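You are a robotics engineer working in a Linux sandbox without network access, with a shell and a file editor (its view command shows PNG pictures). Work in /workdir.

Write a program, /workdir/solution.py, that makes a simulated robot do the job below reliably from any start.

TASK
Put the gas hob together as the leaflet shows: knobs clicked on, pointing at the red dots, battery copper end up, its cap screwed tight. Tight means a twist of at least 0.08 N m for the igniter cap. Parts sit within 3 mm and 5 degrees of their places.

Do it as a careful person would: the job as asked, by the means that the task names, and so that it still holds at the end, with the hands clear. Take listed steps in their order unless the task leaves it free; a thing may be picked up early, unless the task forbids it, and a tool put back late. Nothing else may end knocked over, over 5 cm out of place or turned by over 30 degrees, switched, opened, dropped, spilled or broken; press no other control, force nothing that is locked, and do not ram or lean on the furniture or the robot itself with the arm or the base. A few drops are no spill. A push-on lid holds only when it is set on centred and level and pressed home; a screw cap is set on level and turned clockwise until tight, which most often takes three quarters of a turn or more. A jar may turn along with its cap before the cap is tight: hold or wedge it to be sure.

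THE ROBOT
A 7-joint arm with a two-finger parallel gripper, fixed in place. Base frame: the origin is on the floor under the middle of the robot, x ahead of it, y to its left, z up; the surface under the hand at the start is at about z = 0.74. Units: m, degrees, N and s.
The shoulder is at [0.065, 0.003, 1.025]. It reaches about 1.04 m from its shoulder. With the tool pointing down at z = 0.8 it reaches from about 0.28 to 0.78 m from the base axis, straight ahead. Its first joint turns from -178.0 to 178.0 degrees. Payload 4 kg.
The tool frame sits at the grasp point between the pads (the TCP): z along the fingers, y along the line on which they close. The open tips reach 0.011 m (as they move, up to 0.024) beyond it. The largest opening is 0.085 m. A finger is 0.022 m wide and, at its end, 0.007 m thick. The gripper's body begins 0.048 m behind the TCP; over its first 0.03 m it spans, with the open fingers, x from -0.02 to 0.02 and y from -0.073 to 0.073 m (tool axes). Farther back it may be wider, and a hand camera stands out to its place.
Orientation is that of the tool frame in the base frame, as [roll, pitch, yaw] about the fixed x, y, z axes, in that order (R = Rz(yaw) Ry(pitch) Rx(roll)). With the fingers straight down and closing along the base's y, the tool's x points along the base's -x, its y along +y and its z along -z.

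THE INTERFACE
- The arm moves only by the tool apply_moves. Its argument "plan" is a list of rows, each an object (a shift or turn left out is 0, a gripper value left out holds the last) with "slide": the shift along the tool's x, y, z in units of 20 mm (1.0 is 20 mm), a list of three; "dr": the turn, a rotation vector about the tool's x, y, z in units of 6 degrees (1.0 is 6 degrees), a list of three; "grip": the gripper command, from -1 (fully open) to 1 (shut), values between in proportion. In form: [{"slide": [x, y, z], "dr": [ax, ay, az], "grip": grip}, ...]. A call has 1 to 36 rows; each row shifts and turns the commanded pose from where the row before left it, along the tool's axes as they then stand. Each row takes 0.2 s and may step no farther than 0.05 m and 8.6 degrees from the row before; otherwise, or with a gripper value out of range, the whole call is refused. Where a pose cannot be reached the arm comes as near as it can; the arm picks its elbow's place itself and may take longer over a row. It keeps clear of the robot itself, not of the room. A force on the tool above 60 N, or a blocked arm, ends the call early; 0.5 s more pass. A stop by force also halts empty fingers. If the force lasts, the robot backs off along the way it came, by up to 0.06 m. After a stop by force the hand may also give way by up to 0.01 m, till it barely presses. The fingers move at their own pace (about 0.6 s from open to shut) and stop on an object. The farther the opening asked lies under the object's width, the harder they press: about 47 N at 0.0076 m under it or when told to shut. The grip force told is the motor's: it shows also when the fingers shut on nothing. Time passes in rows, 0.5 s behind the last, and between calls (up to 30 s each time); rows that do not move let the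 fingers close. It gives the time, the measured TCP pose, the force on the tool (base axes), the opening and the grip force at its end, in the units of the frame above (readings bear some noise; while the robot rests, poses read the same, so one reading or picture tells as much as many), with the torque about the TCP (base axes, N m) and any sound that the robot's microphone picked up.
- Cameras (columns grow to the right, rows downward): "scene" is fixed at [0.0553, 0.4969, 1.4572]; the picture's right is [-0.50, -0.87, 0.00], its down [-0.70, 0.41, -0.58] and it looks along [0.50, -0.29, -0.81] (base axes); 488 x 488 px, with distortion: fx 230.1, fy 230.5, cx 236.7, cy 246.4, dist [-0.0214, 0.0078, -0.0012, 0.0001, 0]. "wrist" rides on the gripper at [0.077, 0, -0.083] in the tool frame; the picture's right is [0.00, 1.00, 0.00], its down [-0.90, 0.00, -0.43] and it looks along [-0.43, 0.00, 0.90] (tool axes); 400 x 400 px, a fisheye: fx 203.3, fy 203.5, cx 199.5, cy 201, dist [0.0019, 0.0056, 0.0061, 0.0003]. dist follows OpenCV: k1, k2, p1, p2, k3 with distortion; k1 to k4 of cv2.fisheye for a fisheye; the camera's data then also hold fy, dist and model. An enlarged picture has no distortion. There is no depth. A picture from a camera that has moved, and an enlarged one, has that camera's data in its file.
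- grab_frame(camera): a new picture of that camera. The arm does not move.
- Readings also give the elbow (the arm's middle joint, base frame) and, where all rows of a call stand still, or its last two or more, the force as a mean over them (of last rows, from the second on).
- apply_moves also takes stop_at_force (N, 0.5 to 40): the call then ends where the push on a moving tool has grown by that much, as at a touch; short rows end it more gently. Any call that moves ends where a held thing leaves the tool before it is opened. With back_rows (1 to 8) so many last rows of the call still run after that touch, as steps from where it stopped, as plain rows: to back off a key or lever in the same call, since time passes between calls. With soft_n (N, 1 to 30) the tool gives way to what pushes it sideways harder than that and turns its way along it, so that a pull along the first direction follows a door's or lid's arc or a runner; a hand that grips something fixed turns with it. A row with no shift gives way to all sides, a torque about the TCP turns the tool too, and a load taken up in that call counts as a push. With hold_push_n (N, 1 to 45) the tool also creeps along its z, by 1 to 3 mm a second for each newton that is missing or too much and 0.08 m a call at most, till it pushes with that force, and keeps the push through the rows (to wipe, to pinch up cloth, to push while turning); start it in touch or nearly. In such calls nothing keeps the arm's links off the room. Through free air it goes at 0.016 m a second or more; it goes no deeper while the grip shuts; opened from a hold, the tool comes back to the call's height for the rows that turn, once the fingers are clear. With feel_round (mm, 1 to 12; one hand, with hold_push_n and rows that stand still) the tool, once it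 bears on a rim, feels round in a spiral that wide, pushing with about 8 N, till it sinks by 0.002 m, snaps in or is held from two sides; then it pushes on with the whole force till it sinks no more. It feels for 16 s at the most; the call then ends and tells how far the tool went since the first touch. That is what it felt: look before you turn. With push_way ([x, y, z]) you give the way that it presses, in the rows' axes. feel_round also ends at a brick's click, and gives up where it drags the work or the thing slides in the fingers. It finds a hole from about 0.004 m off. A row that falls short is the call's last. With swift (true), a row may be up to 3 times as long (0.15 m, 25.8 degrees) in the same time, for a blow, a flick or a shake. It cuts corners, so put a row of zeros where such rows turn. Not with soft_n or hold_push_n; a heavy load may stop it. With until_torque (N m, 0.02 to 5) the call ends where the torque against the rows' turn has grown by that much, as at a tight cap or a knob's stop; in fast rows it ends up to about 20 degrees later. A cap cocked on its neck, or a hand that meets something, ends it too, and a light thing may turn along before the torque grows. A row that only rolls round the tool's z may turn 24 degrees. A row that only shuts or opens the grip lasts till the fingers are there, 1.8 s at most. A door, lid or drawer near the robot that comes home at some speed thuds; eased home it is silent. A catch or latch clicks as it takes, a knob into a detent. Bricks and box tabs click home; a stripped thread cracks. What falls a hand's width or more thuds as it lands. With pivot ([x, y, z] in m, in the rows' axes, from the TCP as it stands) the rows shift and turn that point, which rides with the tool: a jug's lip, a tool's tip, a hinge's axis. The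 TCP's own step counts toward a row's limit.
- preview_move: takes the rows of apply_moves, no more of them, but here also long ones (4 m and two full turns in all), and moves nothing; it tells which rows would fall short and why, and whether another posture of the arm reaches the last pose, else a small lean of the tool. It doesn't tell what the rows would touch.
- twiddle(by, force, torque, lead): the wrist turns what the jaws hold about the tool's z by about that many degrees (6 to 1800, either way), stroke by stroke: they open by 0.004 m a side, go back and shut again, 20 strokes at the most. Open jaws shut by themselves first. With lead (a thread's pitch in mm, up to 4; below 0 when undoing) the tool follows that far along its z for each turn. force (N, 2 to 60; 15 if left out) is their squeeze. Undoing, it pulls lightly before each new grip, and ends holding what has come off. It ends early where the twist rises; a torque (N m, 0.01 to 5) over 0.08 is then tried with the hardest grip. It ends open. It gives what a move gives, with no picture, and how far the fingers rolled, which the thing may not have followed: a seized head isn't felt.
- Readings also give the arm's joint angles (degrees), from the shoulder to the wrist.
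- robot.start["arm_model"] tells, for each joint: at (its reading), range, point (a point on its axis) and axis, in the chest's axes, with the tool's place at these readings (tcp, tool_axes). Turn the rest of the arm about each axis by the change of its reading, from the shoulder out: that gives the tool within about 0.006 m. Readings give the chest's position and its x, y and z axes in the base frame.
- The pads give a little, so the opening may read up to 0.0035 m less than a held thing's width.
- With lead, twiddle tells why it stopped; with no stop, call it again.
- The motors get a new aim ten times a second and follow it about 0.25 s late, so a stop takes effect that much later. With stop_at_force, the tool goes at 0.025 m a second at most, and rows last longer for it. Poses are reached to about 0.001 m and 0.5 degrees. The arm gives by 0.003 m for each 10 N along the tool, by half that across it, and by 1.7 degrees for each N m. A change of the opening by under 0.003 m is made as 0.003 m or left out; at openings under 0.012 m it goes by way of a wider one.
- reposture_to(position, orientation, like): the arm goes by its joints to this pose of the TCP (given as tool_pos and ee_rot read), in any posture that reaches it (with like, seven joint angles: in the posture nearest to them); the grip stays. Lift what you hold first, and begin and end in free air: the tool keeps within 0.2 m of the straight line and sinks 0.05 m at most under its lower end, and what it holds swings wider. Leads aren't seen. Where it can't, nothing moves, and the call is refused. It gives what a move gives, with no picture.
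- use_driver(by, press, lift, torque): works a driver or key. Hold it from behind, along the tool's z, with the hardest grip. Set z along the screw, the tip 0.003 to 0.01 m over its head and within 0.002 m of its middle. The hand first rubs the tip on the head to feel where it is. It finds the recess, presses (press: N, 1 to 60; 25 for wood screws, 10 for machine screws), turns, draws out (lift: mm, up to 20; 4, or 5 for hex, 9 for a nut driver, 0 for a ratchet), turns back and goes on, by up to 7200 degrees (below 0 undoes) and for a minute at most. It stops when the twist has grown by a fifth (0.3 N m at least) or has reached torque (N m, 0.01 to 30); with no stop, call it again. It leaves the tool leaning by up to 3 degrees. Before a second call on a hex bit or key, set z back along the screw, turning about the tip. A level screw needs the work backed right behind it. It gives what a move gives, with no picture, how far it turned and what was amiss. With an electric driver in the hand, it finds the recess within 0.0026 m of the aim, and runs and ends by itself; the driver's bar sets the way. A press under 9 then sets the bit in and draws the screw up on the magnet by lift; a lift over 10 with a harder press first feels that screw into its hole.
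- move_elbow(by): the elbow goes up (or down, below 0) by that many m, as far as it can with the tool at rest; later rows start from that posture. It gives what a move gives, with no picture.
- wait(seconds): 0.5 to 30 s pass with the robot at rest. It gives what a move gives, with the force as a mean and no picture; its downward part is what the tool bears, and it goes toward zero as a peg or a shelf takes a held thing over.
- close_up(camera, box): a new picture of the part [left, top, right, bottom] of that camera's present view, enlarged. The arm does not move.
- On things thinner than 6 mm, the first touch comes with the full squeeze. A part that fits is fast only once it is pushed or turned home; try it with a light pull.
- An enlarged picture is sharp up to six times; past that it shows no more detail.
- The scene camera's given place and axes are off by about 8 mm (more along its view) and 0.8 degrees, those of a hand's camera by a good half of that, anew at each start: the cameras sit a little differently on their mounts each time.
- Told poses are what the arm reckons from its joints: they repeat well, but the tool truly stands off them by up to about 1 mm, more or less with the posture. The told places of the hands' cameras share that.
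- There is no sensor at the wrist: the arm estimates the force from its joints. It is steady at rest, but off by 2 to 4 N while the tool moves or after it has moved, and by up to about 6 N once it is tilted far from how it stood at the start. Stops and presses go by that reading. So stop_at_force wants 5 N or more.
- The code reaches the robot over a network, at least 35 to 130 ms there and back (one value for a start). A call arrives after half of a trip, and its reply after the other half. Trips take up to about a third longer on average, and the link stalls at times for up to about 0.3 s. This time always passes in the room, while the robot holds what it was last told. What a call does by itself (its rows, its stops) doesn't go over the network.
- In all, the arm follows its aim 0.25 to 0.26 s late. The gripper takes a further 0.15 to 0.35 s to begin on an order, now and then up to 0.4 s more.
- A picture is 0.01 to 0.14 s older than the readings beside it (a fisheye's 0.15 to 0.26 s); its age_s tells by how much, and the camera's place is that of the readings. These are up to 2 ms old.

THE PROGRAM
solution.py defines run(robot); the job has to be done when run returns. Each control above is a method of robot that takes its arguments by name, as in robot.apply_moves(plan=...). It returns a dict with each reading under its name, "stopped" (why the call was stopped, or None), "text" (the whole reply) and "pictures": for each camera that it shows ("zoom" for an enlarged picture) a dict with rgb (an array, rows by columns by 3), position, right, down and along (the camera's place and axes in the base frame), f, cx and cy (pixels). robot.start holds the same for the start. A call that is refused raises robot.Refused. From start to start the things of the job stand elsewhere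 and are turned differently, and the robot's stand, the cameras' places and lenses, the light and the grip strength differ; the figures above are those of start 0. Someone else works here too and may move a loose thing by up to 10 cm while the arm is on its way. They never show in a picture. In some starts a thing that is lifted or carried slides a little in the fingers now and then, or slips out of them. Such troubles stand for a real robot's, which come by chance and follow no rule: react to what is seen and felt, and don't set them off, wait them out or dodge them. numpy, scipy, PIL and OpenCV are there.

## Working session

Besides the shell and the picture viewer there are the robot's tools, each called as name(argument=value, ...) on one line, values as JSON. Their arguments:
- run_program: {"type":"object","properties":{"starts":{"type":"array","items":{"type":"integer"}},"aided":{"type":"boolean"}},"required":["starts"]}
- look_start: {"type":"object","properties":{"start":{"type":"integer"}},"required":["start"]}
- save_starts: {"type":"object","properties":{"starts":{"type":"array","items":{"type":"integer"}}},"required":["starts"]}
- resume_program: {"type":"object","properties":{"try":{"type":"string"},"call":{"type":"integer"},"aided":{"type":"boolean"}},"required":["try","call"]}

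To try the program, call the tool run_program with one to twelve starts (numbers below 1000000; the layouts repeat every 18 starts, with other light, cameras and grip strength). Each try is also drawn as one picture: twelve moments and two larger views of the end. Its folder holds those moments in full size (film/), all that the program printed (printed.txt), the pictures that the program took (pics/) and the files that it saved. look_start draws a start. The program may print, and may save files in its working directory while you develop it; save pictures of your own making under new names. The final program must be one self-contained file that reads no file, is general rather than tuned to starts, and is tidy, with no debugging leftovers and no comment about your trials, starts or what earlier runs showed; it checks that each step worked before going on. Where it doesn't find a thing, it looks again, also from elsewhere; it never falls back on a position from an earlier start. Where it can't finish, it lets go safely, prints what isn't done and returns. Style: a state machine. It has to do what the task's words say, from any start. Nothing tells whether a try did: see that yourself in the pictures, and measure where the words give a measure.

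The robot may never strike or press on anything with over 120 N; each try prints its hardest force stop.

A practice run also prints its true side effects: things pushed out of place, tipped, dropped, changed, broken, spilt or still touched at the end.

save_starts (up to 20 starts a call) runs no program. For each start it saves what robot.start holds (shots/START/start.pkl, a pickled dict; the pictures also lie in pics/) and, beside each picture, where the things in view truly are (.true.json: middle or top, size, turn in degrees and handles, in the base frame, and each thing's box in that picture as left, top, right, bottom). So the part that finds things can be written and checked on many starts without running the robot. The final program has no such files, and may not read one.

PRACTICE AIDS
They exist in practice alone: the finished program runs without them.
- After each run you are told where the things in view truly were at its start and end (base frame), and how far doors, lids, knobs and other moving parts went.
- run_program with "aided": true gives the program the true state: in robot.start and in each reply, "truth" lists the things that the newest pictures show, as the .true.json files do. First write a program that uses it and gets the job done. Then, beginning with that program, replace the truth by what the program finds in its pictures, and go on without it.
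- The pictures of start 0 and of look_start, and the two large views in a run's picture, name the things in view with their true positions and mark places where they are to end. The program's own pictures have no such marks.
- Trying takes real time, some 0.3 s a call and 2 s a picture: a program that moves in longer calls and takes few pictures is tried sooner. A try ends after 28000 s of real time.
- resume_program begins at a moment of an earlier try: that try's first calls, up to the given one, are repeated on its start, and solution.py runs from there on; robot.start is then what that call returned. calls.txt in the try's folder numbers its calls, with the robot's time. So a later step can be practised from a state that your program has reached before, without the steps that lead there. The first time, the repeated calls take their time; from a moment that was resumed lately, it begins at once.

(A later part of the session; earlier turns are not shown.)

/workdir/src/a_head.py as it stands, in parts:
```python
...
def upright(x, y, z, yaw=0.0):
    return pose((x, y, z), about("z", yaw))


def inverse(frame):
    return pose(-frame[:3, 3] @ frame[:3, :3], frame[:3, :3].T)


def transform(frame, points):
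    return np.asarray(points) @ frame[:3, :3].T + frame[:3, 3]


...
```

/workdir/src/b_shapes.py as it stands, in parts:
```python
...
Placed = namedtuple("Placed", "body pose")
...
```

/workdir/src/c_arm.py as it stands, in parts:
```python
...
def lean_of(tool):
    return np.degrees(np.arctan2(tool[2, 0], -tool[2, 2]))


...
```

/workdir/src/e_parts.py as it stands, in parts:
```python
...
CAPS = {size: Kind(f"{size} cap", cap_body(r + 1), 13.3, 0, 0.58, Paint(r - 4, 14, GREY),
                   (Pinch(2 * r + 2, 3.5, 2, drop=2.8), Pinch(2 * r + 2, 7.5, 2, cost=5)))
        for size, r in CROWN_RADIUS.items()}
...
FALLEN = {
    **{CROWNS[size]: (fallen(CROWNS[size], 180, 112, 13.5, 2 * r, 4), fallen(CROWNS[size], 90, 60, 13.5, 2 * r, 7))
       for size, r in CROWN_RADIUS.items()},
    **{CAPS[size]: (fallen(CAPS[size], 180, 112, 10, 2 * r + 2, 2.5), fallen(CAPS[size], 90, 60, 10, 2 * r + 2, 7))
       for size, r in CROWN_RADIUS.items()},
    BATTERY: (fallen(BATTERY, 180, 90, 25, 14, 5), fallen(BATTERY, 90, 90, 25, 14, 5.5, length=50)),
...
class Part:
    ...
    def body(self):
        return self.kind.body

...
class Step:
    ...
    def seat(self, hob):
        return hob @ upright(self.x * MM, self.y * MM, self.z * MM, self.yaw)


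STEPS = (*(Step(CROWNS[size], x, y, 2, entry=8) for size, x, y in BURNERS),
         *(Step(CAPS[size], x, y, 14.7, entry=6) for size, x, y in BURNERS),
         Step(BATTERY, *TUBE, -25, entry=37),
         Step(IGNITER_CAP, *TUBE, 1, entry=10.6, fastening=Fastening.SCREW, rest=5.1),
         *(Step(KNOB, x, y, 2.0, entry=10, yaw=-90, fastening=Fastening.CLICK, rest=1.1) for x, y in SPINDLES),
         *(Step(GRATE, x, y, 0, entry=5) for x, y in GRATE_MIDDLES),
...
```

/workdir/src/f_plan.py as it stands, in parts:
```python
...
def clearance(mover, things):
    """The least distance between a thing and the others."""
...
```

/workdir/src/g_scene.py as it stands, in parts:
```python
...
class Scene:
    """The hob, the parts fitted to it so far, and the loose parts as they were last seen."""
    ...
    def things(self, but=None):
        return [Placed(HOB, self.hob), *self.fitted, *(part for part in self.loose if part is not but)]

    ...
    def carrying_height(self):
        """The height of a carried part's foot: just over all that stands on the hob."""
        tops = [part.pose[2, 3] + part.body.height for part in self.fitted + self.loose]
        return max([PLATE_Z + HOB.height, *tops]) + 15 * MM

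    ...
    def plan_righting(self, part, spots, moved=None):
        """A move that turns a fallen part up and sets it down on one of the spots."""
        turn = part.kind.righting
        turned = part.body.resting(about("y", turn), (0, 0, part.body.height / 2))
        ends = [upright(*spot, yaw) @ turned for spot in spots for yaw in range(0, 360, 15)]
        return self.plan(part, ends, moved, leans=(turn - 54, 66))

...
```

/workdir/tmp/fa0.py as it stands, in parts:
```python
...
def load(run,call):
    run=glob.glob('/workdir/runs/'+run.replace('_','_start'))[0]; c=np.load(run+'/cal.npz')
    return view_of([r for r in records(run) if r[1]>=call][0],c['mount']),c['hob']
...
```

```bash
cd /workdir && cat src/f_plan.py src/g_scene.py
```

```text
# ---------------------------------------------------------------- planning

ROBOT = Placed(Body([disc(75, 740, 1500, 60, 0), block(-200, 165, -200, 200, 0, 900)], spacing=20.0), np.eye(4))
LEAFLET = Body([block(205, 400, -255, 255, -70, 210)], spacing=20.0)
TABLE = Body([block(-270, 530, -700, 700, -100, -70)], spacing=100.0)


@dataclass
class Move:
    """How a part gets from its start pose to its end pose."""
    cost: float
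    pinch: Pinch
    grasp: np.ndarray      # the tool's pose in the part's frame
    start: np.ndarray
    end: np.ndarray
    way: list              # the tool's poses while it carries the part


def clearance(mover, things):
    """The least distance between a thing and the others."""
    points = transform(mover.pose, mover.body.edges)
    least = distance_to(things, points).min()
    theirs = np.concatenate([transform(thing.pose, thing.body.edges) for thing in things])
    theirs = theirs[((theirs > points.min(axis=0)) & (theirs < points.max(axis=0))).all(axis=1)]
    return distance_to([mover], theirs).min(initial=least)


def hand_clearance(tool, opening_mm, things):
    """The room that the hand has at this pose and on its way down to it."""
    hand = hand_body(round(opening_mm))
    return min(clearance(Placed(hand, raised(tool, height)), things) for height in (0, 0.02))


def best_pose(frames, grasp, openings, things, height):
    """Of a part's equally good poses, the one that is easiest for the hand, as (cost, pose)."""
    def twist(frame):
        return (joints_for(frame @ grasp)[6] / 80) ** 2

    best = (np.inf, None)
    frames = [frame for frame in frames
              if within_reach(frame @ grasp) and within_reach(at_height(frame, height) @ grasp)]
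    for frame in sorted(frames, key=twist):
        if twist(frame) >= best[0]:
            break
        room = min(10, *(hand_clearance(frame @ grasp, opening, things) / MM for opening in openings))
        cost = twist(frame) + 12 / (max(room, 0) + 2) - 1
        if room > 0.8 and cost < best[0]:
            best = (cost, frame)
    return best


def free_way(body, grasp, start, end, keep_out):
    """The tool's poses for carrying a body in a swing, or else in two straight legs; or None."""
    corner = pose((end[0, 3], *start[1:3, 3]), start[:3, :3])
    start, corner, end = (frame @ grasp for frame in (start, corner, end))
    for way in (round_the_shoulder(start, end), straight(start, corner) + straight(corner, end)):
        if all(within_reach(tool) and clearance(Placed(hand_body(60), tool), keep_out) > 0
               and clearance(Placed(body, tool @ inverse(grasp)), keep_out) > 5 * MM for tool in way):
            return [start, *way]
    return None


def plan_move(part, ends, things, keep_out, height, leans=(-50, 50), rest=None):
    """The easiest move of a part to one of the end poses, carried at the height; or None.

    The hand takes it with a lean in that range. In a seat, it stays "rest" over its end pose.
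    """
    best, least = None, np.inf
    ways = [(pinch.cost + abs(lean) / 5, pinch, lean)
            for pinch in part.kind.pinches for lean in pinch.leans if leans[0] <= lean <= leans[1]]
    for cost, pinch, lean in sorted(ways, key=lambda way: way[0]):
        if cost >= least:
            break
        grasp, opening = pinch.grasp(lean), pinch.width + pinch.spare
        taking, start = best_pose(part.kind.turns(part.pose), grasp, [opening], [part, *things, *keep_out], height)
        if cost + taking >= least:
            continue
        short = 0 if rest is None else max(rest, pinch.drop) + 1
        setting, end = best_pose(ends, raised(grasp, short * MM), [pinch.width, opening],
                                 [*things, *keep_out], height)
        cost += taking + setting
        way = cost < least and free_way(part.body, grasp, at_height(start, height), at_height(end, height), keep_out)
        if way:
            best, least = Move(cost, pinch, grasp, start, end, way), cost
    return best


# ---------------------------------------------------------------- what is known of the room

class Scene:
    """The hob, the parts fitted to it so far, and the loose parts as they were last seen."""

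    def __init__(self, hob):
        self.hob = hob
        self.fitted, self.loose = [], []
        self.astray = set()    # the kinds of which a part may have fallen
        self.table = Placed(TABLE, hob)
        self.keep_out = [ROBOT, Placed(LEAFLET, hob)]

    @property
    def steps_left(self):
        return STEPS[len(self.fitted):]

    def things(self, but=None):
        return [Placed(HOB, self.hob), *self.fitted, *(part for part in self.loose if part is not but)]

    def on_table(self, x, y):
        """The point of the table at these millimetres of the hob's frame."""
        return transform(self.hob, (x * MM, y * MM, TABLE_Z - PLATE_Z))

    def carrying_height(self):
        """The height of a carried part's foot: just over all that stands on the hob."""
        tops = [part.pose[2, 3] + part.body.height for part in self.fitted + self.loose]
        return max([PLATE_Z + HOB.height, *tops]) + 15 * MM

    def notice(self, view, middle, half_width):
        """Brings the loose parts up to date with what the view shows round the middle."""
        def gone(part):
            fit = align([view], part, freedom(2, yaw=3), self.things(but=part))
            return fit.shown > 0.75 and fit.support < part.kind.least_support - 0.1

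        hob = Placed(HOB, self.hob)
        parts = [part for part in self.loose if not gone(part)]
        for kind in dict.fromkeys(step.kind for step in self.steps_left):
            for ground, z in [(self.table, TABLE_Z)] + [(hob, PLATE_Z)] * (kind in self.astray):
                found = recognise(view, kind, upright(*middle[:2], z), half_width, [hob])
                parts += [part for part in found if distance_to([ground], part.pose[None, :3, 3]) < MM]
        if self.astray:
            certain = [hob, *self.fitted, *(part for part in parts if part.quality > 0.85)]
            unknown = patches(view, upright(*middle[:2], TABLE_Z), half_width, self.table, certain)
            for patch, kind in product(unknown, self.astray):
                parts += recognise_fallen(view, kind, *patch, [hob])
        self.loose = []
        solid = [part for part in self.fitted if part.kind is not GRATE]
        for part in sorted(parts, key=lambda part: -part.quality):
            if not any(part.overlaps(other) for other in self.loose + solid):
                self.loose.append(part)

    def plan(self, part, ends, moved=None, **options):
        things = [self.table, *self.things(but=moved or part)]
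        return plan_move(part, ends, things, self.keep_out, self.carrying_height(), **options)

    def plan_fitting(self, part, step):
        most = step.fastening.value
        return self.plan(part, part.kind.turns(step.seat(self.hob)), leans=(-most, most), rest=step.rest)

    def free_spots(self, part):
        """Points of the table with room for the part; first those near it that the arm reaches best."""
        def awkwardness(point):
            return abs(np.linalg.norm(point[:2] - SHOULDER[:2]) - 0.55)

        grid = product(range(-210, 100, 30), (-1, 1), range(330, 640, 30))
        spots = np.array([self.on_table(x, side * y) for x, side, y in grid])
        room = np.min([thing.body.distance(transform(inverse(thing.pose), spots + (0, 0, 0.02)))
                       for thing in self.things(but=part)], axis=0)
        here = part.pose[:3, 3]
        spots = [spot for spot in spots[room > part.body.span + 0.04]
                 if awkwardness(spot) < max(0.1, awkwardness(here) - 0.05)]
        return sorted(spots, key=lambda spot: awkwardness(spot) + 0.1 * np.linalg.norm(spot - here))

    def plan_righting(self, part, spots, moved=None):
        """A move that turns a fallen part up and sets it down on one of the spots."""
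        turn = part.kind.righting
        turned = part.body.resting(about("y", turn), (0, 0, part.body.height / 2))
        ends = [upright(*spot, yaw) @ turned for spot in spots for yaw in range(0, 360, 15)]
        return self.plan(part, ends, moved, leans=(turn - 54, 66))

    def plan_setting_down(self, part):
        """A move to a spot where the part is easier to take; for a fallen one, to turn up."""
        kind = part.kind
        for spot in self.free_spots(part)[:40]:
            ends = [upright(*spot, yaw) for yaw in range(0, kind.period or 1, 15)]
            if kind.righting:
                ends = [end for end in ends if self.plan_righting(Part(kind, end), [spot], part)]
            elif np.linalg.norm(spot - part.pose[:3, 3]) < 0.03:
                continue
            move = self.plan(part, [turned for end in ends for turned in kind.turns(end)])
            if move:
                return move
        return None
```

```bash
cd /workdir && cat src/h_job.py src/dev_log.py src/dev_trace.py tmp/tumble.py tmp/sub.py
```

```text
# ---------------------------------------------------------------- the job

class State(Enum):
    """Each state but the last is carried out by the Assembly's method of the same name."""
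    FIND_HOB, CALIBRATE, SURVEY, CHOOSE, PLAN, APPROACH, GRIP, CARRY = (auto() for _ in range(8))
    AIM, SEAT, CLICK, SCREW, LET_GO, CHECK, RECOVER, FINISH, DONE = (auto() for _ in range(9))


# How often a state may come up for one step before the job is given up.
PATIENCE = {State.FIND_HOB: 3, State.SURVEY: 4, State.CHOOSE: 24, State.GRIP: 14, State.RECOVER: 10}
SURVEY_TILES = [(x, side * y) for side in (1, -1)
                for x, y in ((-240, 120), (-150, 370), (-150, 600), (130, 600), (170, 390))]


def viewpoint(point, z=1.08, aside=0.0):
    """A tool pose from which the camera looks down on the point; "aside" turns the view round it."""
    radius, bearing = np.linalg.norm(point[:2] - SHOULDER[:2]), bearing_of(point)
    x, y, _ = SHOULDER + about("z", bearing) @ [np.clip(radius - 0.03, 0.33, 0.6), 0, 0]
    return pose((x, y, z), attitude(bearing + aside, np.interp(radius, [0.3, 0.8], [0, 22])))


class Assembly:
    def __init__(self, robot):
        self.robot = robot
        self.arm = Arm(robot)
        self.eye = Eye(robot, self.arm)
        self.scene = None
        self.visits = Counter()
        self.part = self.move = self.goal = None
        self.fitting = self.holding = self.fast = False

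    @property
    def step(self):
        return self.scene.steps_left[0]

    def run(self):
        state = State.FIND_HOB
        while state is not State.DONE:
            self.visits[state] += 1
            if self.visits[state] > PATIENCE.get(state, np.inf):
                state = State.FINISH
            try:
                state = getattr(self, state.name.lower())()
            except self.robot.Refused:
                state = State.DONE if state is State.FINISH else State.RECOVER

    # ------------------------------------------------------------ looking round

    def look_down_on(self, point, radius, aside=0.0):
        tool = viewpoint(point, aside=aside)
        if not self.arm.travel(tool) or abs(self.arm.joints[2]) > 20:
            self.arm.reposture(tool)
        return self.eye.look((point, radius))

    def look_for_parts(self, point, radius, aside=0.0):
        view = self.look_down_on(point, radius, aside)
        self.scene.notice(view, point, 1.4 * radius)

    def find_hob(self):
        for y in (0, 0.25, -0.25):
            middle = np.array([0.5, y, PLATE_Z])
            self.arm.reposture(viewpoint(middle))
            view = self.eye.look((middle, 0.3))
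            for guess in candidates(view, HOB, 0.3 * MM, 360, pose(middle), 0.3, 0.3)[:6]:
                fit = align([view], Placed(HOB, guess), freedom(5, 8, 1, 2), reach=6 * MM)
                if fit.support > 0.6 and fit.shown > 0.6:
                    self.scene = Scene(upright(*fit.pose[:2, 3], PLATE_Z, yaw_of(fit.pose)))
                    return State.CALIBRATE
        return State.FIND_HOB

    def calibrate(self):
        """Measures the hob's place and the camera's mount together, from four sides."""
        hob, views = self.scene.hob, []
        for y, heading, z in ((0, 0, 0.99), (0.12, -80, 0.92), (0.045, 0, 0.9), (-0.15, 80, 0.92)):
            point = transform(hob, (0, y, 0))
            self.arm.travel(pose((*point[:2], z), attitude(bearing_of(point) + heading, 10)))
            views.append(self.eye.look((point, 0.2 if z > 0.95 else 0.15)))
        fit = align(views, Placed(HOB, hob), freedom(5, yaw=1), reach=10 * MM, mount_spread=freedom(6, 10, 1, 1))
        if fit.support < 0.65:
            return State.FIND_HOB
        self.scene = Scene(fit.pose)
        self.eye.mount = self.eye.mount @ fit.mount_change
        return State.SURVEY

    def survey(self):
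        """Looks over the whole table, each time from somewhere else."""
        turn = self.visits[State.SURVEY] - 1
        shift, aside = 60 * np.sin(2 * turn), 50 * np.sin(4 * turn)
        if turn:
            self.scene.astray.add(self.step.kind)
        for x, y in SURVEY_TILES + [(0, y) for y in (-130, 130) if turn]:
            self.look_for_parts(self.scene.on_table(x + shift, y + shift), 0.2, aside)
        return State.CHOOSE

    # ------------------------------------------------------------ taking a part

    def choose(self):
        """Takes a fresh look at the part for the next step and at its neighbours."""
        if not self.scene.steps_left:
            return State.FINISH
        seat = self.step.seat(self.scene.hob)

        def nearest_to(place):
            parts = [part for part in self.scene.loose if part.kind.name == self.step.kind.name]
            return min(parts, key=lambda part: apart(part.pose, place) - 0.3 * part.quality, default=None)

        known = nearest_to(seat)
        if known is None:
            return State.SURVEY
        self.look_for_parts(known.pose[:3, 3], 0.13 + 0.6 * known.body.span)
        self.part = nearest_to(known.pose)
        return State.PLAN if self.part and apart(self.part.pose, known.pose) < 0.05 else State.CHOOSE

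    def plan(self):
        """Plans to fit the part; failing that, to turn it up or to set it down somewhere better."""
        scene, part = self.scene, self.part
        if part.kind.righting:
            self.move = scene.plan_righting(part, scene.free_spots(part)[:12])
        else:
            self.move = scene.plan_fitting(part, self.step)
        self.fitting = bool(self.move and not part.kind.righting)
        self.move = self.move or scene.plan_setting_down(part)
        return State.APPROACH if self.move else State.CHOOSE

    def approach(self):
        """Brings the open hand over the part and measures the part's place from there."""
        move, kind = self.move, self.part.kind
        self.arm.asked_opening = (move.pinch.width + move.pinch.spare) * MM
        if not self.arm.travel(raised(move.start @ move.grasp, 0.062 - move.pinch.tip_z * MM / 2),
                               move.way[0][2, 3]):
            return State.RECOVER
        view = self.eye.look((move.start[:3, 3] + (0, 0, kind.body.height / 2), min(kind.body.span, 0.1) + 0.025))
        fit = align([view], Part(kind, move.start), freedom(3, yaw=4), self.scene.things(but=self.part))
        if fit.support < kind.least_support:
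            self.scene.loose.remove(self.part)
            return State.RECOVER
        self.part.pose = move.start = fit.pose
        return State.GRIP

    def grip(self):
        tool = self.move.start @ self.move.grasp
        self.arm.lower(tool)
        if not self.arm.is_at(tool, 3 * MM):
            return State.RECOVER
        self.arm.set_opening(0)
        if self.part.screwed:
            self.arm.twiddle(by=-1440, lead=-2, torque=0.5)
            self.arm.set_opening(0)
        if not self.still_holds():
            return State.RECOVER
        self.scene.loose.remove(self.part)
        self.move.grasp = inverse(self.move.start) @ self.arm.pose
        self.holding, self.arm.heard = True, ""
        self.visits[State.AIM] = self.visits[State.SEAT] = 0
        return State.CARRY

    def still_holds(self):
        return "left the tool" not in self.arm.stopped and abs(self.arm.opening / MM - self.move.pinch.width) < 4

    def carry(self):
        step = 0.004 if self.part.kind.heavy else 0.02    # far out, the shoulder has little to spare
        arrived = self.arm.follow(self.move.way[:1], step, rest=0) and self.arm.follow(self.move.way[1:])
        return State.AIM if arrived and self.still_holds() else State.RECOVER

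    # ------------------------------------------------------------ fitting it

    def measure_held(self, view):
        """The fit of the held part, which may have slid down or swung between the pads."""
        kind, tool, best = self.part.kind, self.arm.pose, None
        held = tool @ inverse(self.move.grasp)
        closing = np.array([tool[0, 1], tool[1, 1], 0])
        axes = about("z", np.degrees(np.arctan2(-closing[0], closing[1])))
        pivot = transform(tool, (0, 0, tip_reach(self.arm.opening) - 4 * MM))
        spread = np.r_[np.array([2, 1, 3]) * MM, np.radians([1.5, 3, 2 * bool(kind.period)])]
        for swing, slide in product((0, 6, -6, 14, -14, 24, -24), (0, 4, 8)):
            guess = pose(pivot) @ nudged(pose(), np.r_[0, 0, -slide * MM, np.radians(swing) * closing]) @ pose(-pivot)
            fit = align([view], Part(kind, guess @ held), spread, axes=axes)
            best = fit if best is None or fit.support > best.support + 0.02 else best
            if best.support > 0.8 and slide == 8:
                break
        return best

    def hob_as_seen(self, view, others):
        """The hob's pose by this one picture, which shares the picture's small errors."""
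        return align([view], Placed(HOB, self.scene.hob), freedom(1.2, 0.7, yaw=0.2), others, 2.5 * MM).pose

    def aim(self):
        """Measures the part in the fingers and its seat in one picture, and lines the two up."""
        move, body = self.move, self.part.body
        held = self.arm.pose @ inverse(move.grasp)
        view = self.eye.look((transform(held, (0, 0, body.height / 2)), min(body.span, 0.1) + 0.02),
                             (at_height(move.end, max(move.end[2, 3], PLATE_Z))[:3, 3], min(body.span, 0.1) + 0.035))
        fit = self.measure_held(view)
        if fit.support < self.part.kind.least_support - 0.1 or self.visits[State.AIM] > 8:
            return State.RECOVER
        move.grasp = inverse(fit.pose) @ self.arm.pose
        self.goal = move.end
        if self.fitting:
            hob = self.hob_as_seen(view, [Placed(body, fit.pose), *self.scene.fitted])
            self.goal = hob @ inverse(self.scene.hob) @ move.end
        over = at_height(self.goal, fit.pose[2, 3]) @ move.grasp
        if self.arm.is_at(over, 3 * MM):
            return State.SEAT
        return State.AIM if self.arm.follow([over], step=0.015) else State.RECOVER

    def height_left(self):
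        """How far the held part still is over its place (millimetres)."""
        return ((self.arm.pose @ inverse(self.move.grasp))[2, 3] - self.goal[2, 3]) / MM

    def on_the_rim(self):
        return self.height_left() > (self.step.entry + max(self.step.rest, self.move.pinch.drop)) / 2

    def seat(self):
        """Lowers the part until it rests, and feels for the seat if it stops on the rim."""
        self.arm.lower(raised(self.goal, -4 * MM) @ self.move.grasp)
        if not self.still_holds():
            return State.RECOVER
        if not self.fitting:
            return State.LET_GO
        if self.on_the_rim():
            self.arm.press(10, feel_round=3)
        if self.on_the_rim():
            self.arm.rise(self.move.way[-1][2, 3] - self.arm.aim[2, 3])
            return State.AIM if self.still_holds() and self.visits[State.SEAT] < 3 else State.RECOVER
        self.fast = self.step.fastening is Fastening.NONE
        return {Fastening.CLICK: State.CLICK, Fastening.SCREW: State.SCREW}.get(self.step.fastening, State.LET_GO)

    def click(self):
        """Presses the knob home. Where no snap is heard, a light pull tells whether it is fast."""
        for force in (25, 38, 45):
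            if "snap" not in self.arm.heard:
                self.arm.press(force)
        self.arm.press(2)
        self.fast = ("snap" in self.arm.heard
                     or not self.arm.follow([raised(self.arm.aim, 0.02)], MM, 0, stop_at_force=6))
        return State.LET_GO if self.fast else State.AIM

    def screw(self):
        """Turns the cap until the twist rises, and once more to be sure of it."""
        stops = 0
        for _ in range(7):
            self.arm.twiddle(by=360, force=20, torque=0.15, lead=2)
            stops = stops + 1 if "twist" in self.arm.stopped else 0
            if stops == 2:
                break
        self.fast = stops == 2
        return State.LET_GO

    def let_go(self):
        self.arm.set_opening((self.move.pinch.width + self.move.pinch.spare) * MM)
        self.holding = False
        self.arm.rise(0.05)
        if self.fitting:
            self.visits[State.CHECK] = 0
            return State.CHECK
        self.scene.loose.append(Part(self.step.kind, upright(*self.goal[:2, 3], TABLE_Z), quality=0))
        return State.CHOOSE

    def check(self):
        """Looks whether the part sits in its place; in doubt, once more from another side."""
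        kind, place = self.part.kind, self.move.end
        again = self.visits[State.CHECK] > 1
        middle = at_height(place, PLATE_Z + 0.02)[:3, 3]
        if again:
            self.arm.travel(viewpoint(middle, z=PLATE_Z + 0.1, aside=50))
        view = self.eye.look((middle, min(kind.body.span, 0.1) + 0.035))
        hob = self.hob_as_seen(view, [Part(kind, place), *self.scene.fitted])
        seen_place = hob @ inverse(self.scene.hob) @ place
        fit = max((align([view], Part(kind, raised(seen_place, height * MM)), freedom(1.5, 2, 2, 3),
                         self.scene.things()) for height in np.arange(0, self.step.entry + 2, 4)),
                  key=lambda fit: fit.support)
        found = fit.support > kind.least_support - 0.05
        off = np.linalg.norm(transform(fit.pose - seen_place, kind.body.edges), axis=1).max()
        if found and self.fast and off < 2.8 * MM and np.linalg.norm(turn_between(seen_place, fit.pose)) < 4:
            self.scene.fitted.append(Part(kind, place))
            self.scene.astray &= {step.kind for step in self.scene.steps_left}
            self.visits.clear()
        elif not again:
            return State.CHECK
        elif found:
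            self.scene.loose.append(Part(kind, fit.pose, screwed=self.step.fastening is Fastening.SCREW))
        else:
            return State.RECOVER
        return State.CHOOSE

    # ------------------------------------------------------------ ending

    def put_back(self):
        """Takes whatever the fingers hold back to where it was, and draws the open hand up."""
        move = self.move
        if self.holding and self.still_holds():
            nearest = np.argmin([apart(tool, self.arm.pose) for tool in move.way])
            self.arm.follow([at_height(self.arm.aim, move.way[nearest][2, 3]), *move.way[nearest::-1]])
            self.arm.lower(raised(move.start, -4 * MM) @ move.grasp)
        if move:
            self.arm.set_opening((move.pinch.width + move.pinch.spare) * MM)
        self.holding = False
        self.arm.rise(max(PLATE_Z + 0.1 - self.arm.aim[2, 3], 0))

    def recover(self):
        """After a mishap: frees the hand and looks for the part round the spot."""
        self.put_back()
        if self.scene is None:
            return State.FIND_HOB
        self.scene.astray.add(self.step.kind)
        self.look_for_parts(at_height(self.arm.pose, TABLE_Z)[:3, 3], 0.19, 40 * np.sin(2 * self.visits[State.RECOVER] - 2))
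        return State.CHOOSE

    def finish(self):
        self.put_back()
        self.arm.travel(viewpoint(np.array([0.45, 0, PLATE_Z])))
        left = self.scene.steps_left if self.scene else STEPS
        print("Not done: " + ", ".join(step.kind.name for step in left) if left else "The hob is put together.")
        return State.DONE


def run(robot):
    Assembly(robot).run()


class Logged:
    """dev: logs every call"""
    SKIP = ('time_s','tool_pos','ee_rot','ft_force','moment','gripper_width','grasp_force','joint angles','stopped','text','elbow','chest position','chest axes','truth','pictures','mean force',"joints allow a turn about the tool's z of")
    def __init__(s, robot):
        s._r = robot; s.start = robot.start; s.Refused = robot.Refused; s.out = open('log.txt', 'w', buffering=1); s.n = 0; s.truth = robot.start.get('truth'); s.views = open('views.jsonl', 'w', buffering=1); s.last = robot.start; s.tag = ''
    def say(s, *a):
        print('   #', *a, file=s.out)
    def __getattr__(s, name):
        def call(**k):
            s.n += 1
            try:
                r = getattr(s._r, name)(**k)
            except s._r.Refused as e:
                print(s.n, name, 'REFUSED', e, file=s.out); raise
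            if 'truth' in r: s.truth = r['truth']
            a = {x: (len(v) if x == 'plan' else v) for x, v in k.items() if x not in ('camera', 'like', 'position', 'orientation')}
            if name == 'close_up':
                import json; print(json.dumps([s.n, s.tag, s.last['tool_pos'], s.last['ee_rot'], s.last['gripper_width']]), file=s.views)
            if 'tool_pos' in r:
                s.last = r
                print(s.n, name[:5], ' '.join(f'{x}={v}' for x, v in a.items()), f"t{r['time_s']}", np.round(np.array(r['tool_pos']) * 1000, 1).tolist(), r['ee_rot'], 'F', r['ft_force'], 'M', r['moment'], 'w', round(r['gripper_width'] * 1000, 1), 'g', r['grasp_force'],
                      'q', np.round(r['joint angles']).astype(int).tolist(), (r['stopped'] or '')[:60], [(x[:20], str(v)[:110]) for x, v in r.items() if x not in s.SKIP and not x.startswith('stopped in')] or '', file=s.out)
            else:
                print(s.n, name, a, file=s.out)
            return r
        return call
np.set_printoptions(precision=4, suppress=True, linewidth=170)


_align = align
def align(views, thing, spread, others=(), *a, **k):
    f = _align(views, thing, spread, others, *a, **k)
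    import sys
    caller = sys._getframe(1).f_code.co_name
    if caller in ('approach', 'hob_as_seen', 'check', 'calibrate', 'find_hob'):
        d = inverse(thing.pose) @ f.pose
        _LOG.say(caller, 'fit s%.2f v%.2f' % (f.support, f.shown), 'd', np.round((f.pose - thing.pose)[:3, 3] * 1000, 1).tolist(), 'r', np.round(turn_between(np.eye(4), d), 1).tolist())
    return f

def _wrap(name):
    inner = getattr(Assembly, name)
    def outer(self, *a, **k):
        import time
        t = time.process_time()
        if name.upper() in State.__members__: _LOG.tag = name
        r = inner(self, *a, **k)
        if name == 'measure_held':
            d = self.move.grasp @ inverse(self.arm.pose) @ r.pose
            _LOG.say('held s%.2f v%.2f' % (r.support, r.shown), 'd', np.round(d[:3, 3] * 1000, 1).tolist(), 'r', np.round(turn_between(np.eye(4), d), 1).tolist())
            return r
        x = ''
        if name == 'plan' and self.move:
            m = self.move; x = '==== %s at %s fitting %s pinch w%s yaw%s lean %d cost %.1f' % (self.part.kind.name + ('/%d' % self.part.kind.righting if self.part.kind.righting else ''), np.round(self.part.pose[:3, 3], 3).tolist(), self.fitting, m.pinch.width, m.pinch.yaw, round(np.degrees(np.arctan2(m.grasp[2, 0], -m.grasp[2, 2]))), m.cost)
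        if name in ('seat', 'click', 'screw'): x = 'height left %.1f' % self.height_left()
        if name in ('survey', 'recover'): x = [(p.kind.name, p.kind.righting, *np.round(p.pose[:3, 3], 3).tolist(), round(float(p.quality), 2)) for p in self.scene.loose]
        if name == 'calibrate': np.savez('cal.npz', hob=self.scene.hob, mount=self.eye.mount)
        _LOG.say(name, '->', r.name, '%.1fs' % (time.process_time() - t), x)
        return r
    setattr(Assembly, name, outer)
for _n in [s.name.lower() for s in State if s is not State.DONE] + ['measure_held']: _wrap(_n)

def run(robot):
    global _LOG
    _LOG = Logged(robot)
    Assembly(_LOG).run()

TUMBLE = {0: (116, 0), 3: (116, 0), 4: (116, 0), 7: (116, 0), 8: (90, 0), 9: (90, 0), 10: (112, 90), 11: (90, 0), 12: (116, 90), 16: (116, 0)}
_plan, _let_go = Assembly.plan, Assembly.let_go
def plan(self):
    n = len(self.scene.fitted); k = self.part.kind
    if n in TUMBLE and not k.righting:
        turn, yaw = TUMBLE[n]
        w = {KNOB: 34}.get(k, k.pinches[0].width); z = {BATTERY: 22, IGNITER_CAP: 10, KNOB: 1.5, TRIVET: 4}.get(k, 5)
        body = k.body.laid(upright(0, 0, 0, yaw)) if yaw else k.body
        self.part.pose = self.part.pose @ upright(0, 0, 0, -yaw)
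        self.part.kind = replace(k, body=body, righting=turn, period=180 if k is KNOB else k.period, pinches=(Pinch(w, z, 0, spare=k.pinches[0].spare, leans=range(-30, 67, 4)),))
        self.fake = self.part.kind
    return _plan(self)
def let_go(self):
    if self.part.kind is getattr(self, 'fake', None) and tilt_of(self.goal) > 30:
        TUMBLE.pop(len(self.scene.fitted)); self.scene.astray.add(self.step.kind); _LOG.say('TUMBLED')
    return _let_go(self)
Assembly.plan, Assembly.let_go = plan, let_go
def sub(f,a,b,n=1):
    f='/workdir/src/'+f; s=open(f).read(); assert a in s,(f,a); open(f,'w').write(s.replace(a,b) if n==0 else s.replace(a,b,n))
def cut(f,a,b,new):
    f='/workdir/src/'+f; s=open(f).read(); i=s.index(a); j=s.index(b,i) if b else len(s); open(f,'w').write(s[:i]+new+s[j:])
```

```bash
cd /workdir && ls runs | tail -20; cat tmp/summ.py; cat tmp/pics.py; grep -n "====\|TUMBLED\|held s\|RECOVER" runs/022_start4/log.txt | head -80
```

```text
015_start35
016_start1
017_start0
017_start2
017_start3
017_start4
017_start5
017_start6
018_start0
018_start12
018_start2
018_start3
018_start6
018_start9
019_start6
020_start9
021_start1
021_start4
022_start1
022_start4
import sys,re,ast,glob
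import numpy as np
for d in sys.argv[1:]:
    L=open(d+'/log.txt').read().split('\n'); cur=''; out=[]; call=''
    for l in L:
        if not l.startswith('   #'):
            if l: call=l.split()[0]
            if 'left the tool' in l or 'REFUSED' in l or 'out of reach' in l or 'above 60' in l or 'blocked' in l: out.append(f'{call} {cur}: '+re.sub(r' \[[^]]*\] F.* w ',' w ',l)[len(call):220])
            m=re.search(r"'heard', '([^']*)'",l)
            if m and m[1]!='snap': out.append(f'{call} {cur}: heard {m[1]}')
            if 'feel_round' in l: out.append(f'{call} {cur}: feel')
            if 'twidd' in l: out.append('tw'+re.search(r"rolled', '([^']*)'",l)[1]+('!' if 'twist' in l else ''))
            continue
        l=l[5:]
        m=re.search(r'==== (.*) at (\[.*\]) fitting (\w+) pinch (.*) cost',l)
        if m: cur=m[1].replace('burner ','').replace('medium','med').replace('large','lg').replace('small','sm')
        m=re.match(r'(\w+) (?:fit )?s([\d.]+) v([\d.]+) d (\[.*?\]) r (\[.*\])',l)
        if m:
            dd=np.array(ast.literal_eval(m[4])); r=np.array(ast.literal_eval(m[5])); s=float(m[2])
            if m[1]=='held' and (abs(dd).max()>1.8 or abs(r).max()>2.5 or s<0.65): out.append(f'{call} {cur}: held s{s} {dd.tolist()} {r.tolist()}')
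            if m[1]=='check' and (abs(dd).max()>1.5 or abs(r).max()>2 or s<0.68): out.append(f'{call} {cur}: CHECK s{s} {dd.tolist()} {r.tolist()}')
            if m[1]=='approach' and (abs(dd).max()>2 or s<0.7): out.append(f'{call} {cur}: approach s{s} {dd.tolist()}')
        m=re.match(r'(\w+) -> (\w+) \S+ ?(.*)',l)
        if m:
            if m[2] in('RECOVER',) or (m[1],m[2]) in (('seat','AIM'),('click','AIM'),('approach','CHOOSE'),('choose','CHOOSE'),('choose','SURVEY'),('plan','CHOOSE'),('calibrate','FIND_HOB')): out.append(f'{call} {cur}: {m[1]}->{m[2]} {m[3][:30]}')
            if m[1]=='seat' and cur=='igniter cap' and m[2]=='SCREW': out.append('ign '+m[3][12:])
    txt=open(d+'/printed.txt').read().strip()[-300:]
    print('==',d,call,'calls:',txt); 
    if len(out)>26: out=out[:22]+['...']+out[-3:]
    print('   '+'\n   '.join(out).replace('\n   tw',' tw'))
# usage: pics.py cols size run:call run:call ...   (nearest zoom picture at or after that call)
exec(open('/workdir/tmp/off.py').read())
ims=[]
for a in sys.argv[3:]:
    run,call=a.split(':'); run=glob.glob('/workdir/runs/'+run.replace('_','_start'))[0]
    for c in call.split(','):
        r=[r for r in records(run) if r[1]>=int(c)][0]
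        im=cv2.imread(r[0][:-5]+'.png'); im=cv2.resize(im,(int(sys.argv[2]),)*2,interpolation=cv2.INTER_CUBIC); cv2.putText(im,f'{a.split(":")[0]} {r[1]} {r[2]}',(3,14),0,0.5,(255,255,0),1); ims.append(im)
sheet(ims,int(sys.argv[1]))
42:   # plan -> APPROACH 0.3s ==== large crown/116 at [0.224, 0.271, 0.74] fitting False pinch w60 yaw0 lean -2 cost 1.3
54:   # held s0.98 v0.98 d [0.5, -0.1, 0.1] r [-0.1, 0.1, -0.0]
64:   # plan -> APPROACH 0.1s ==== large crown/116 at [0.239, 0.6, 0.74] fitting False pinch w60 yaw0 lean 66 cost 16.2
76:   # held s0.94 v0.97 d [0.2, -0.4, 0.0] r [-0.0, 0.2, 0.0]
80:   # TUMBLED
87:   # plan -> APPROACH 0.1s ==== large crown/112 at [0.248, 0.577, 0.74] fitting False pinch w60 yaw0 lean 58 cost 15.5
99:   # held s0.93 v0.97 d [0.7, -0.9, -0.2] r [-0.1, -1.3, 0.1]
110:   # plan -> APPROACH 0.5s ==== large crown at [0.256, 0.564, 0.74] fitting True pinch w60 yaw0 lean 0 cost 3.2
122:   # held s0.96 v0.95 d [0.2, -0.3, 0.4] r [-0.1, 0.1, 0.0]
136:   # plan -> APPROACH 0.6s ==== medium crown at [0.373, 0.337, 0.74] fitting True pinch w52 yaw0 lean 0 cost 3.2
148:   # held s0.99 v0.96 d [-0.0, -0.4, -0.0] r [0.0, 0.1, 0.0]
162:   # plan -> APPROACH 0.6s ==== medium crown at [0.224, 0.385, 0.74] fitting True pinch w52 yaw0 lean 0 cost 3.2
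174:   # held s0.98 v0.97 d [-0.1, -0.2, -0.0] r [0.0, 0.1, 0.0]
188:   # plan -> APPROACH 1.0s ==== small crown/116 at [0.589, 0.533, 0.74] fitting False pinch w42 yaw0 lean 62 cost 15.5
201:   # held s0.99 v0.96 d [-0.1, -0.3, -0.1] r [0.0, -0.2, -0.0]
205:   # TUMBLED
213:   # plan -> APPROACH 2.0s ==== small crown/112 at [0.215, 0.417, 0.74] fitting False pinch w42 yaw180 lean 0 cost 3.3
225:   # held s0.83 v0.93 d [-0.2, 0.1, -0.1] r [-0.1, -0.2, -0.0]
235:   # plan -> APPROACH 1.2s ==== small crown/112 at [0.24, 0.57, 0.74] fitting False pinch w42 yaw0 lean 62 cost 17.3
248:   # held s0.92 v0.93 d [0.6, -0.4, 0.1] r [-0.0, -0.5, 0.0]
259:   # plan -> APPROACH 0.6s ==== small crown at [0.221, 0.439, 0.74] fitting True pinch w42 yaw0 lean 0 cost 3.3
271:   # held s0.98 v0.92 d [0.1, 0.5, 0.3] r [-0.1, 0.0, 0.0]
286:   # plan -> APPROACH 4.5s ==== large cap/116 at [0.367, -0.445, 0.74] fitting False pinch w62 yaw0 lean -10 cost 2.9
298:   # held s0.87 v0.97 d [-0.3, -0.5, -0.4] r [0.0, 0.6, 0.0]
309:   # plan -> APPROACH 0.2s ==== large cap/116 at [0.24, 0.599, 0.74] fitting False pinch w62 yaw0 lean 66 cost 16.2
322:   # held s0.77 v0.97 d [-1.2, -0.7, 0.2] r [0.2, 16.6, -0.1]
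326:   # held s0.77 v0.96 d [0.1, -0.1, -0.1] r [-0.0, -0.2, 0.0]
330:   # TUMBLED
337:   # plan -> APPROACH 2.6s ==== large cap/112 at [0.335, -0.416, 0.74] fitting False pinch w62 yaw180 lean 0 cost 2.9
349:   # held s0.95 v0.98 d [-0.2, -0.1, -0.5] r [0.4, 1.1, -0.0]
360:   # plan -> APPROACH 0.3s ==== large cap/112 at [0.361, -0.449, 0.74] fitting False pinch w62 yaw0 lean 66 cost 19.2
373:   # held s0.31 v1.00 d [2.4, 0.2, 3.5] r [-0.2, 24.5, 0.3]
374:   # aim -> RECOVER 0.3s 
386:   # plan -> APPROACH 2.0s ==== large cap/112 at [0.358, -0.452, 0.74] fitting False pinch w62 yaw180 lean 0 cost 2.9
398:   # held s0.98 v0.99 d [-0.0, -0.3, -0.5] r [-0.1, 1.3, 0.0]
408:   # plan -> APPROACH 0.3s ==== large cap/112 at [0.36, -0.451, 0.74] fitting False pinch w62 yaw0 lean 66 cost 19.2
421:   # held s0.39 v0.99 d [12.7, 0.1, 3.9] r [0.1, -15.4, -0.0]
422:   # aim -> RECOVER 0.4s 
434:   # plan -> APPROACH 2.6s ==== large cap/112 at [0.353, -0.453, 0.74] fitting False pinch w62 yaw180 lean 0 cost 2.9
446:   # held s0.96 v0.99 d [0.0, 0.4, -0.5] r [-0.1, 1.4, 0.0]
456:   # plan -> APPROACH 0.4s ==== large cap/112 at [0.36, -0.451, 0.74] fitting False pinch w62 yaw0 lean 66 cost 19.2
469:   # held s0.37 v1.00 d [14.6, 0.0, 3.7] r [-0.0, -24.3, -0.1]
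470:   # aim -> RECOVER 0.4s 
482:   # plan -> APPROACH 2.0s ==== large cap/112 at [0.356, -0.454, 0.74] fitting False pinch w62 yaw180 lean 0 cost 2.9
494:   # held s0.95 v0.97 d [-0.2, 0.2, -0.3] r [-0.0, 1.5, 0.0]
504:   # plan -> APPROACH 0.3s ==== large cap/112 at [0.36, -0.451, 0.74] fitting False pinch w62 yaw0 lean 66 cost 19.2
517:   # held s0.38 v0.99 d [13.0, 0.6, 2.8] r [0.0, -16.7, 0.0]
518:   # aim -> RECOVER 0.4s 
530:   # plan -> APPROACH 2.6s ==== large cap/112 at [0.356, -0.453, 0.74] fitting False pinch w62 yaw180 lean 0 cost 2.9
542:   # held s0.96 v0.98 d [0.0, 0.0, -0.5] r [0.1, 1.4, -0.0]
552:   # plan -> APPROACH 0.3s ==== large cap/112 at [0.36, -0.45, 0.74] fitting False pinch w62 yaw0 lean 66 cost 19.2
565:   # held s0.36 v1.00 d [7.1, -0.0, 0.4] r [-0.2, -23.5, 0.0]
566:   # aim -> RECOVER 0.4s 
578:   # plan -> APPROACH 2.5s ==== large cap/112 at [0.356, -0.452, 0.74] fitting False pinch w62 yaw180 lean 0 cost 2.9
590:   # held s0.96 v0.96 d [-0.1, 0.2, -0.5] r [-0.1, 1.3, 0.0]
600:   # plan -> APPROACH 0.3s ==== large cap/112 at [0.36, -0.451, 0.74] fitting False pinch w62 yaw0 lean 66 cost 19.2
613:   # held s0.35 v1.00 d [6.5, -0.4, 0.2] r [0.0, -23.7, -0.1]
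614:   # aim -> RECOVER 0.4s 
626:   # plan -> APPROACH 0.3s ==== large cap/112 at [0.36, -0.452, 0.74] fitting False pinch w62 yaw0 lean 66 cost 19.6
```

```bash
cd /workdir && sed -n 360,374p runs/022_start4/log.txt | cut -c1-260; cat tmp/plan0.py | head -40; cat > tmp/w0.py <<'E'
exec(''.join(open('/workdir/src/'+f).read() for f in ['a_head.py','b_shapes.py','c_arm.py','d_vision.py','e_parts.py','f_plan.py','g_scene.py']))
cal=np.load('/workdir/runs/022_start4/cal.npz'); sc=Scene(cal['hob'])
sc.fitted=[Part(s.kind,s.seat(sc.hob)) for s in STEPS[:4]]
k=FALLEN[CAPS['large']][0]; p=Part(k,upright(.361,-.449,.74)); sc.loose=[p]
m=sc.plan_righting(p,[np.array([.335,.416,.74])])
print(sc.carrying_height())
for t in m.way:
    b=Placed(k.body,t@inverse(m.grasp)); print(np.round(t[:3,3],3), round(lean_of(t)), round(transform(b.pose,k.body.edges)[:,2].min(),3), round(clearance(b,sc.things(but=p))*1000,1))
E
python tmp/w0.py
```

```text
   # plan -> APPROACH 0.3s ==== large cap/112 at [0.361, -0.449, 0.74] fitting False pinch w62 yaw0 lean 66 cost 19.2
207 apply plan=25 t528.6 [350.8, -455.0, 820.6] [-179.9, -66.1, 30.3] F [3.2, 1.6, -0.6] M [-0.25, 0.36, 0.06] w 78.1 g 0.0 q [-105, 77, -43, 69, -19, 71, 122]  
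208 close_up {'box': [139, 228, 261, 350]}
   # approach fit s0.76 v1.00 d [-0.0, -1.0, 0.0] r [0.0, 0.0, 0.0]
   # approach -> GRIP 0.1s 
209 apply plan=17 stop_at_force=6 t532.6 [350.8, -455.2, 758.9] [-179.9, -66.1, 30.3] F [0.9, -1.2, 0.1] M [-0.12, 0.37, 0.0] w 78.1 g 0.1 q [-104, 83, -41, 66, -17, 70, 125]  
210 apply plan=3 t534.2 [350.8, -455.5, 758.8] [-179.9, -66.1, 30.2] F [1.0, -1.1, 0.2] M [-0.15, 0.4, 0.01] w 61.9 g 43.7 q [-104, 83, -41, 66, -17, 70, 125]  
   # grip -> CARRY 0.0s 
211 apply plan=6 t535.9 [351.3, -454.3, 864.7] [-179.8, -66.0, 30.1] F [1.1, -0.4, -5.2] M [-0.07, 0.07, 0.17] w 61.9 g 43.9 q [-105, 72, -44, 70, -20, 73, 119]  
212 apply plan=36 t543.7 [227.2, 412.3, 849.5] [-179.9, 45.9, -149.9] F [2.4, -1.1, -3.2] M [-0.03, 0.33, 0.17] w 61.6 g 42.8 q [70, 40, -35, 133, 102, 63, 22]  
213 apply plan=1 t544.4 [227.5, 412.3, 849.6] [-179.9, 45.9, -150.0] F [2.4, -1.2, -3.2] M [0.0, 0.32, 0.17] w 61.6 g 43.2 q [69, 40, -35, 133, 102, 63, 22]  
   # carry -> AIM 0.0s 
214 close_up {'box': [102, 111, 300, 308]}
   # held s0.31 v1.00 d [2.4, 0.2, 3.5] r [-0.2, 24.5, 0.3]
   # aim -> RECOVER 0.3s 
exec(open('/workdir/tmp/det0.py').read())
K={**{f'crown {s}':k for s,k in CROWNS.items()},**{f'cap {s}':k for s,k in CAPS.items()},'battery':BATTERY,'igniter':IGNITER_CAP,'knob':KNOB,'grate':GRATE,'trivet':TRIVET}
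HOBS={0:(.5,.05),1:(.5,.05),7:(.45,-.1),3:(.45,.1),5:(.5,.05),6:(.55,0),8:(.5,.05),9:(.55,-.05),12:(.5,0),14:(.55,.05),17:(.45,-.2)}
EXTRA={0:('igniter',(.5845,-.4905)),7:('battery',(.32,-.54)),12:('igniter',(.7,-.6)),17:('igniter',(.54,-.81)),6:('igniter',(.71,-.61)),14:('igniter',(.73,-.55)),8:('igniter',(.7,-.55)),3:('igniter',(.58,-.46)),5:('igniter',(.58,-.52))}
def layout(s):
    T=truth(s)
    if s in EXTRA and not any(n==EXTRA[s][0] for n,p,y in T): T.append((*EXTRA[s],0))
    return upright(*HOBS[s],PLATE_Z),[Part(K[n],upright(*p,TABLE_Z,y+90*(n=='grate'))) for n,p,y in T]
def heading(t): return np.degrees(np.arctan2(t[0,1],-t[1,1]))
def lean(t): return np.degrees(np.arctan2(t[2,0],-t[2,2]))
if __name__=='__main__' and sys.argv[0].endswith('plan0.py'):
  for s in HOBS:
    hob,loose=layout(s); sc=Scene(hob); sc.loose=loose; out=[]; t0=time.time()
    for st in STEPS:
        c=[p for p in sc.loose if p.kind is st.kind]
        if c:
            p=min(c,key=lambda p:apart(p.pose,st.seat(hob)))
            r=np.linalg.norm(p.pose[:2,3]-SHOULDER[:2]); txt=f'{st.kind.name[:2]}{st.kind.name[-2:]} {r:.2f} '
            pl=sc.plan_fitting(p,st)
            for _ in range(3):
              if not pl:
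                pl=sc.plan_setting_down(p)
                if pl: txt+=f'S{lean(pl.grasp):.0f}>{np.linalg.norm(pl.end[:2,3]-SHOULDER[:2]):.2f} '; p.pose=pl.end; pl=sc.plan_fitting(p,st)
            if not pl or lean(pl.grasp) or pl.cost>5 or 'S' in txt: out.append(txt+(f'L{lean(pl.grasp):.0f} c{pl.cost:.0f}' if pl else 'NONE'))
            sc.loose.remove(p)
        sc.fitted.append(Part(st.kind,st.seat(hob)))
    print(s,round(time.time()-t0),' | '.join(out),flush=True)
0.8460000000000001Traceback (most recent call last):
  File "/workdir/tmp/w0.py", line 7, in <module>
    for t in m.way:
             ^^^^^
AttributeError: 'NoneType' object has no attribute 'way'
```

```bash
cd /workdir && sed -i 's/np.array(\[.335,.416,.74\])/np.array([.23,.41,.74]),np.array([.24,.44,.74])/' tmp/w0.py && python tmp/w0.py
```

```text
0.8460000000000001
[ 0.373 -0.446  0.865] 66 0.846 1000.0
[ 0.384 -0.432  0.865] 59 0.841 1000.0
[ 0.395 -0.418  0.865] 53 0.837 1000.0
[ 0.405 -0.404  0.864] 47 0.833 1000.0
[ 0.418 -0.385  0.864] 40 0.829 1000.0
[ 0.43  -0.365  0.864] 33 0.825 92.7
[ 0.442 -0.346  0.863] 26 0.822 74.4
[ 0.453 -0.327  0.863] 20 0.82 56.7
[ 0.465 -0.302  0.863] 12 0.818 35.6
[ 0.477 -0.278  0.862] 6 0.816 17.1
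[ 0.489 -0.248  0.862] -1 0.815 5.3
[ 0.5   -0.218  0.862] -8 0.815 5.1
[ 0.509 -0.188  0.861] -13 0.815 5.3
[ 0.517 -0.158  0.861] -18 0.816 5.9
[ 0.523 -0.128  0.86 ] -23 0.817 6.6
[ 0.527 -0.098  0.86 ] -27 0.817 -3.9
[ 0.53  -0.067  0.859] -30 0.818 -3.6
[ 0.531 -0.037  0.859] -33 0.818 2.2
[ 0.531 -0.007  0.858] -35 0.818 8.5
[0.528 0.028 0.858] -38 0.819 8.9
[0.523 0.062 0.857] -40 0.819 9.1
[0.516 0.096 0.857] -41 0.819 -3.9
[0.507 0.129 0.856] -43 0.819 -3.7
[0.496 0.162 0.856] -44 0.819 0.7
[0.482 0.194 0.855] -44 0.819 9.1
[0.466 0.224 0.855] -45 0.819 8.8
[0.448 0.253 0.854] -45 0.819 24.1
[0.428 0.281 0.854] -46 0.818 48.5
[0.406 0.308 0.853] -46 0.818 73.5
[0.382 0.333 0.853] -46 0.817 97.4
[0.357 0.356 0.852] -46 0.817 1000.0
[0.329 0.377 0.852] -46 0.816 1000.0
[0.301 0.396 0.851] -46 0.816 1000.0
[0.271 0.412 0.851] -46 0.815 1000.0
[0.244 0.425 0.85 ] -46 0.815 1000.0
```

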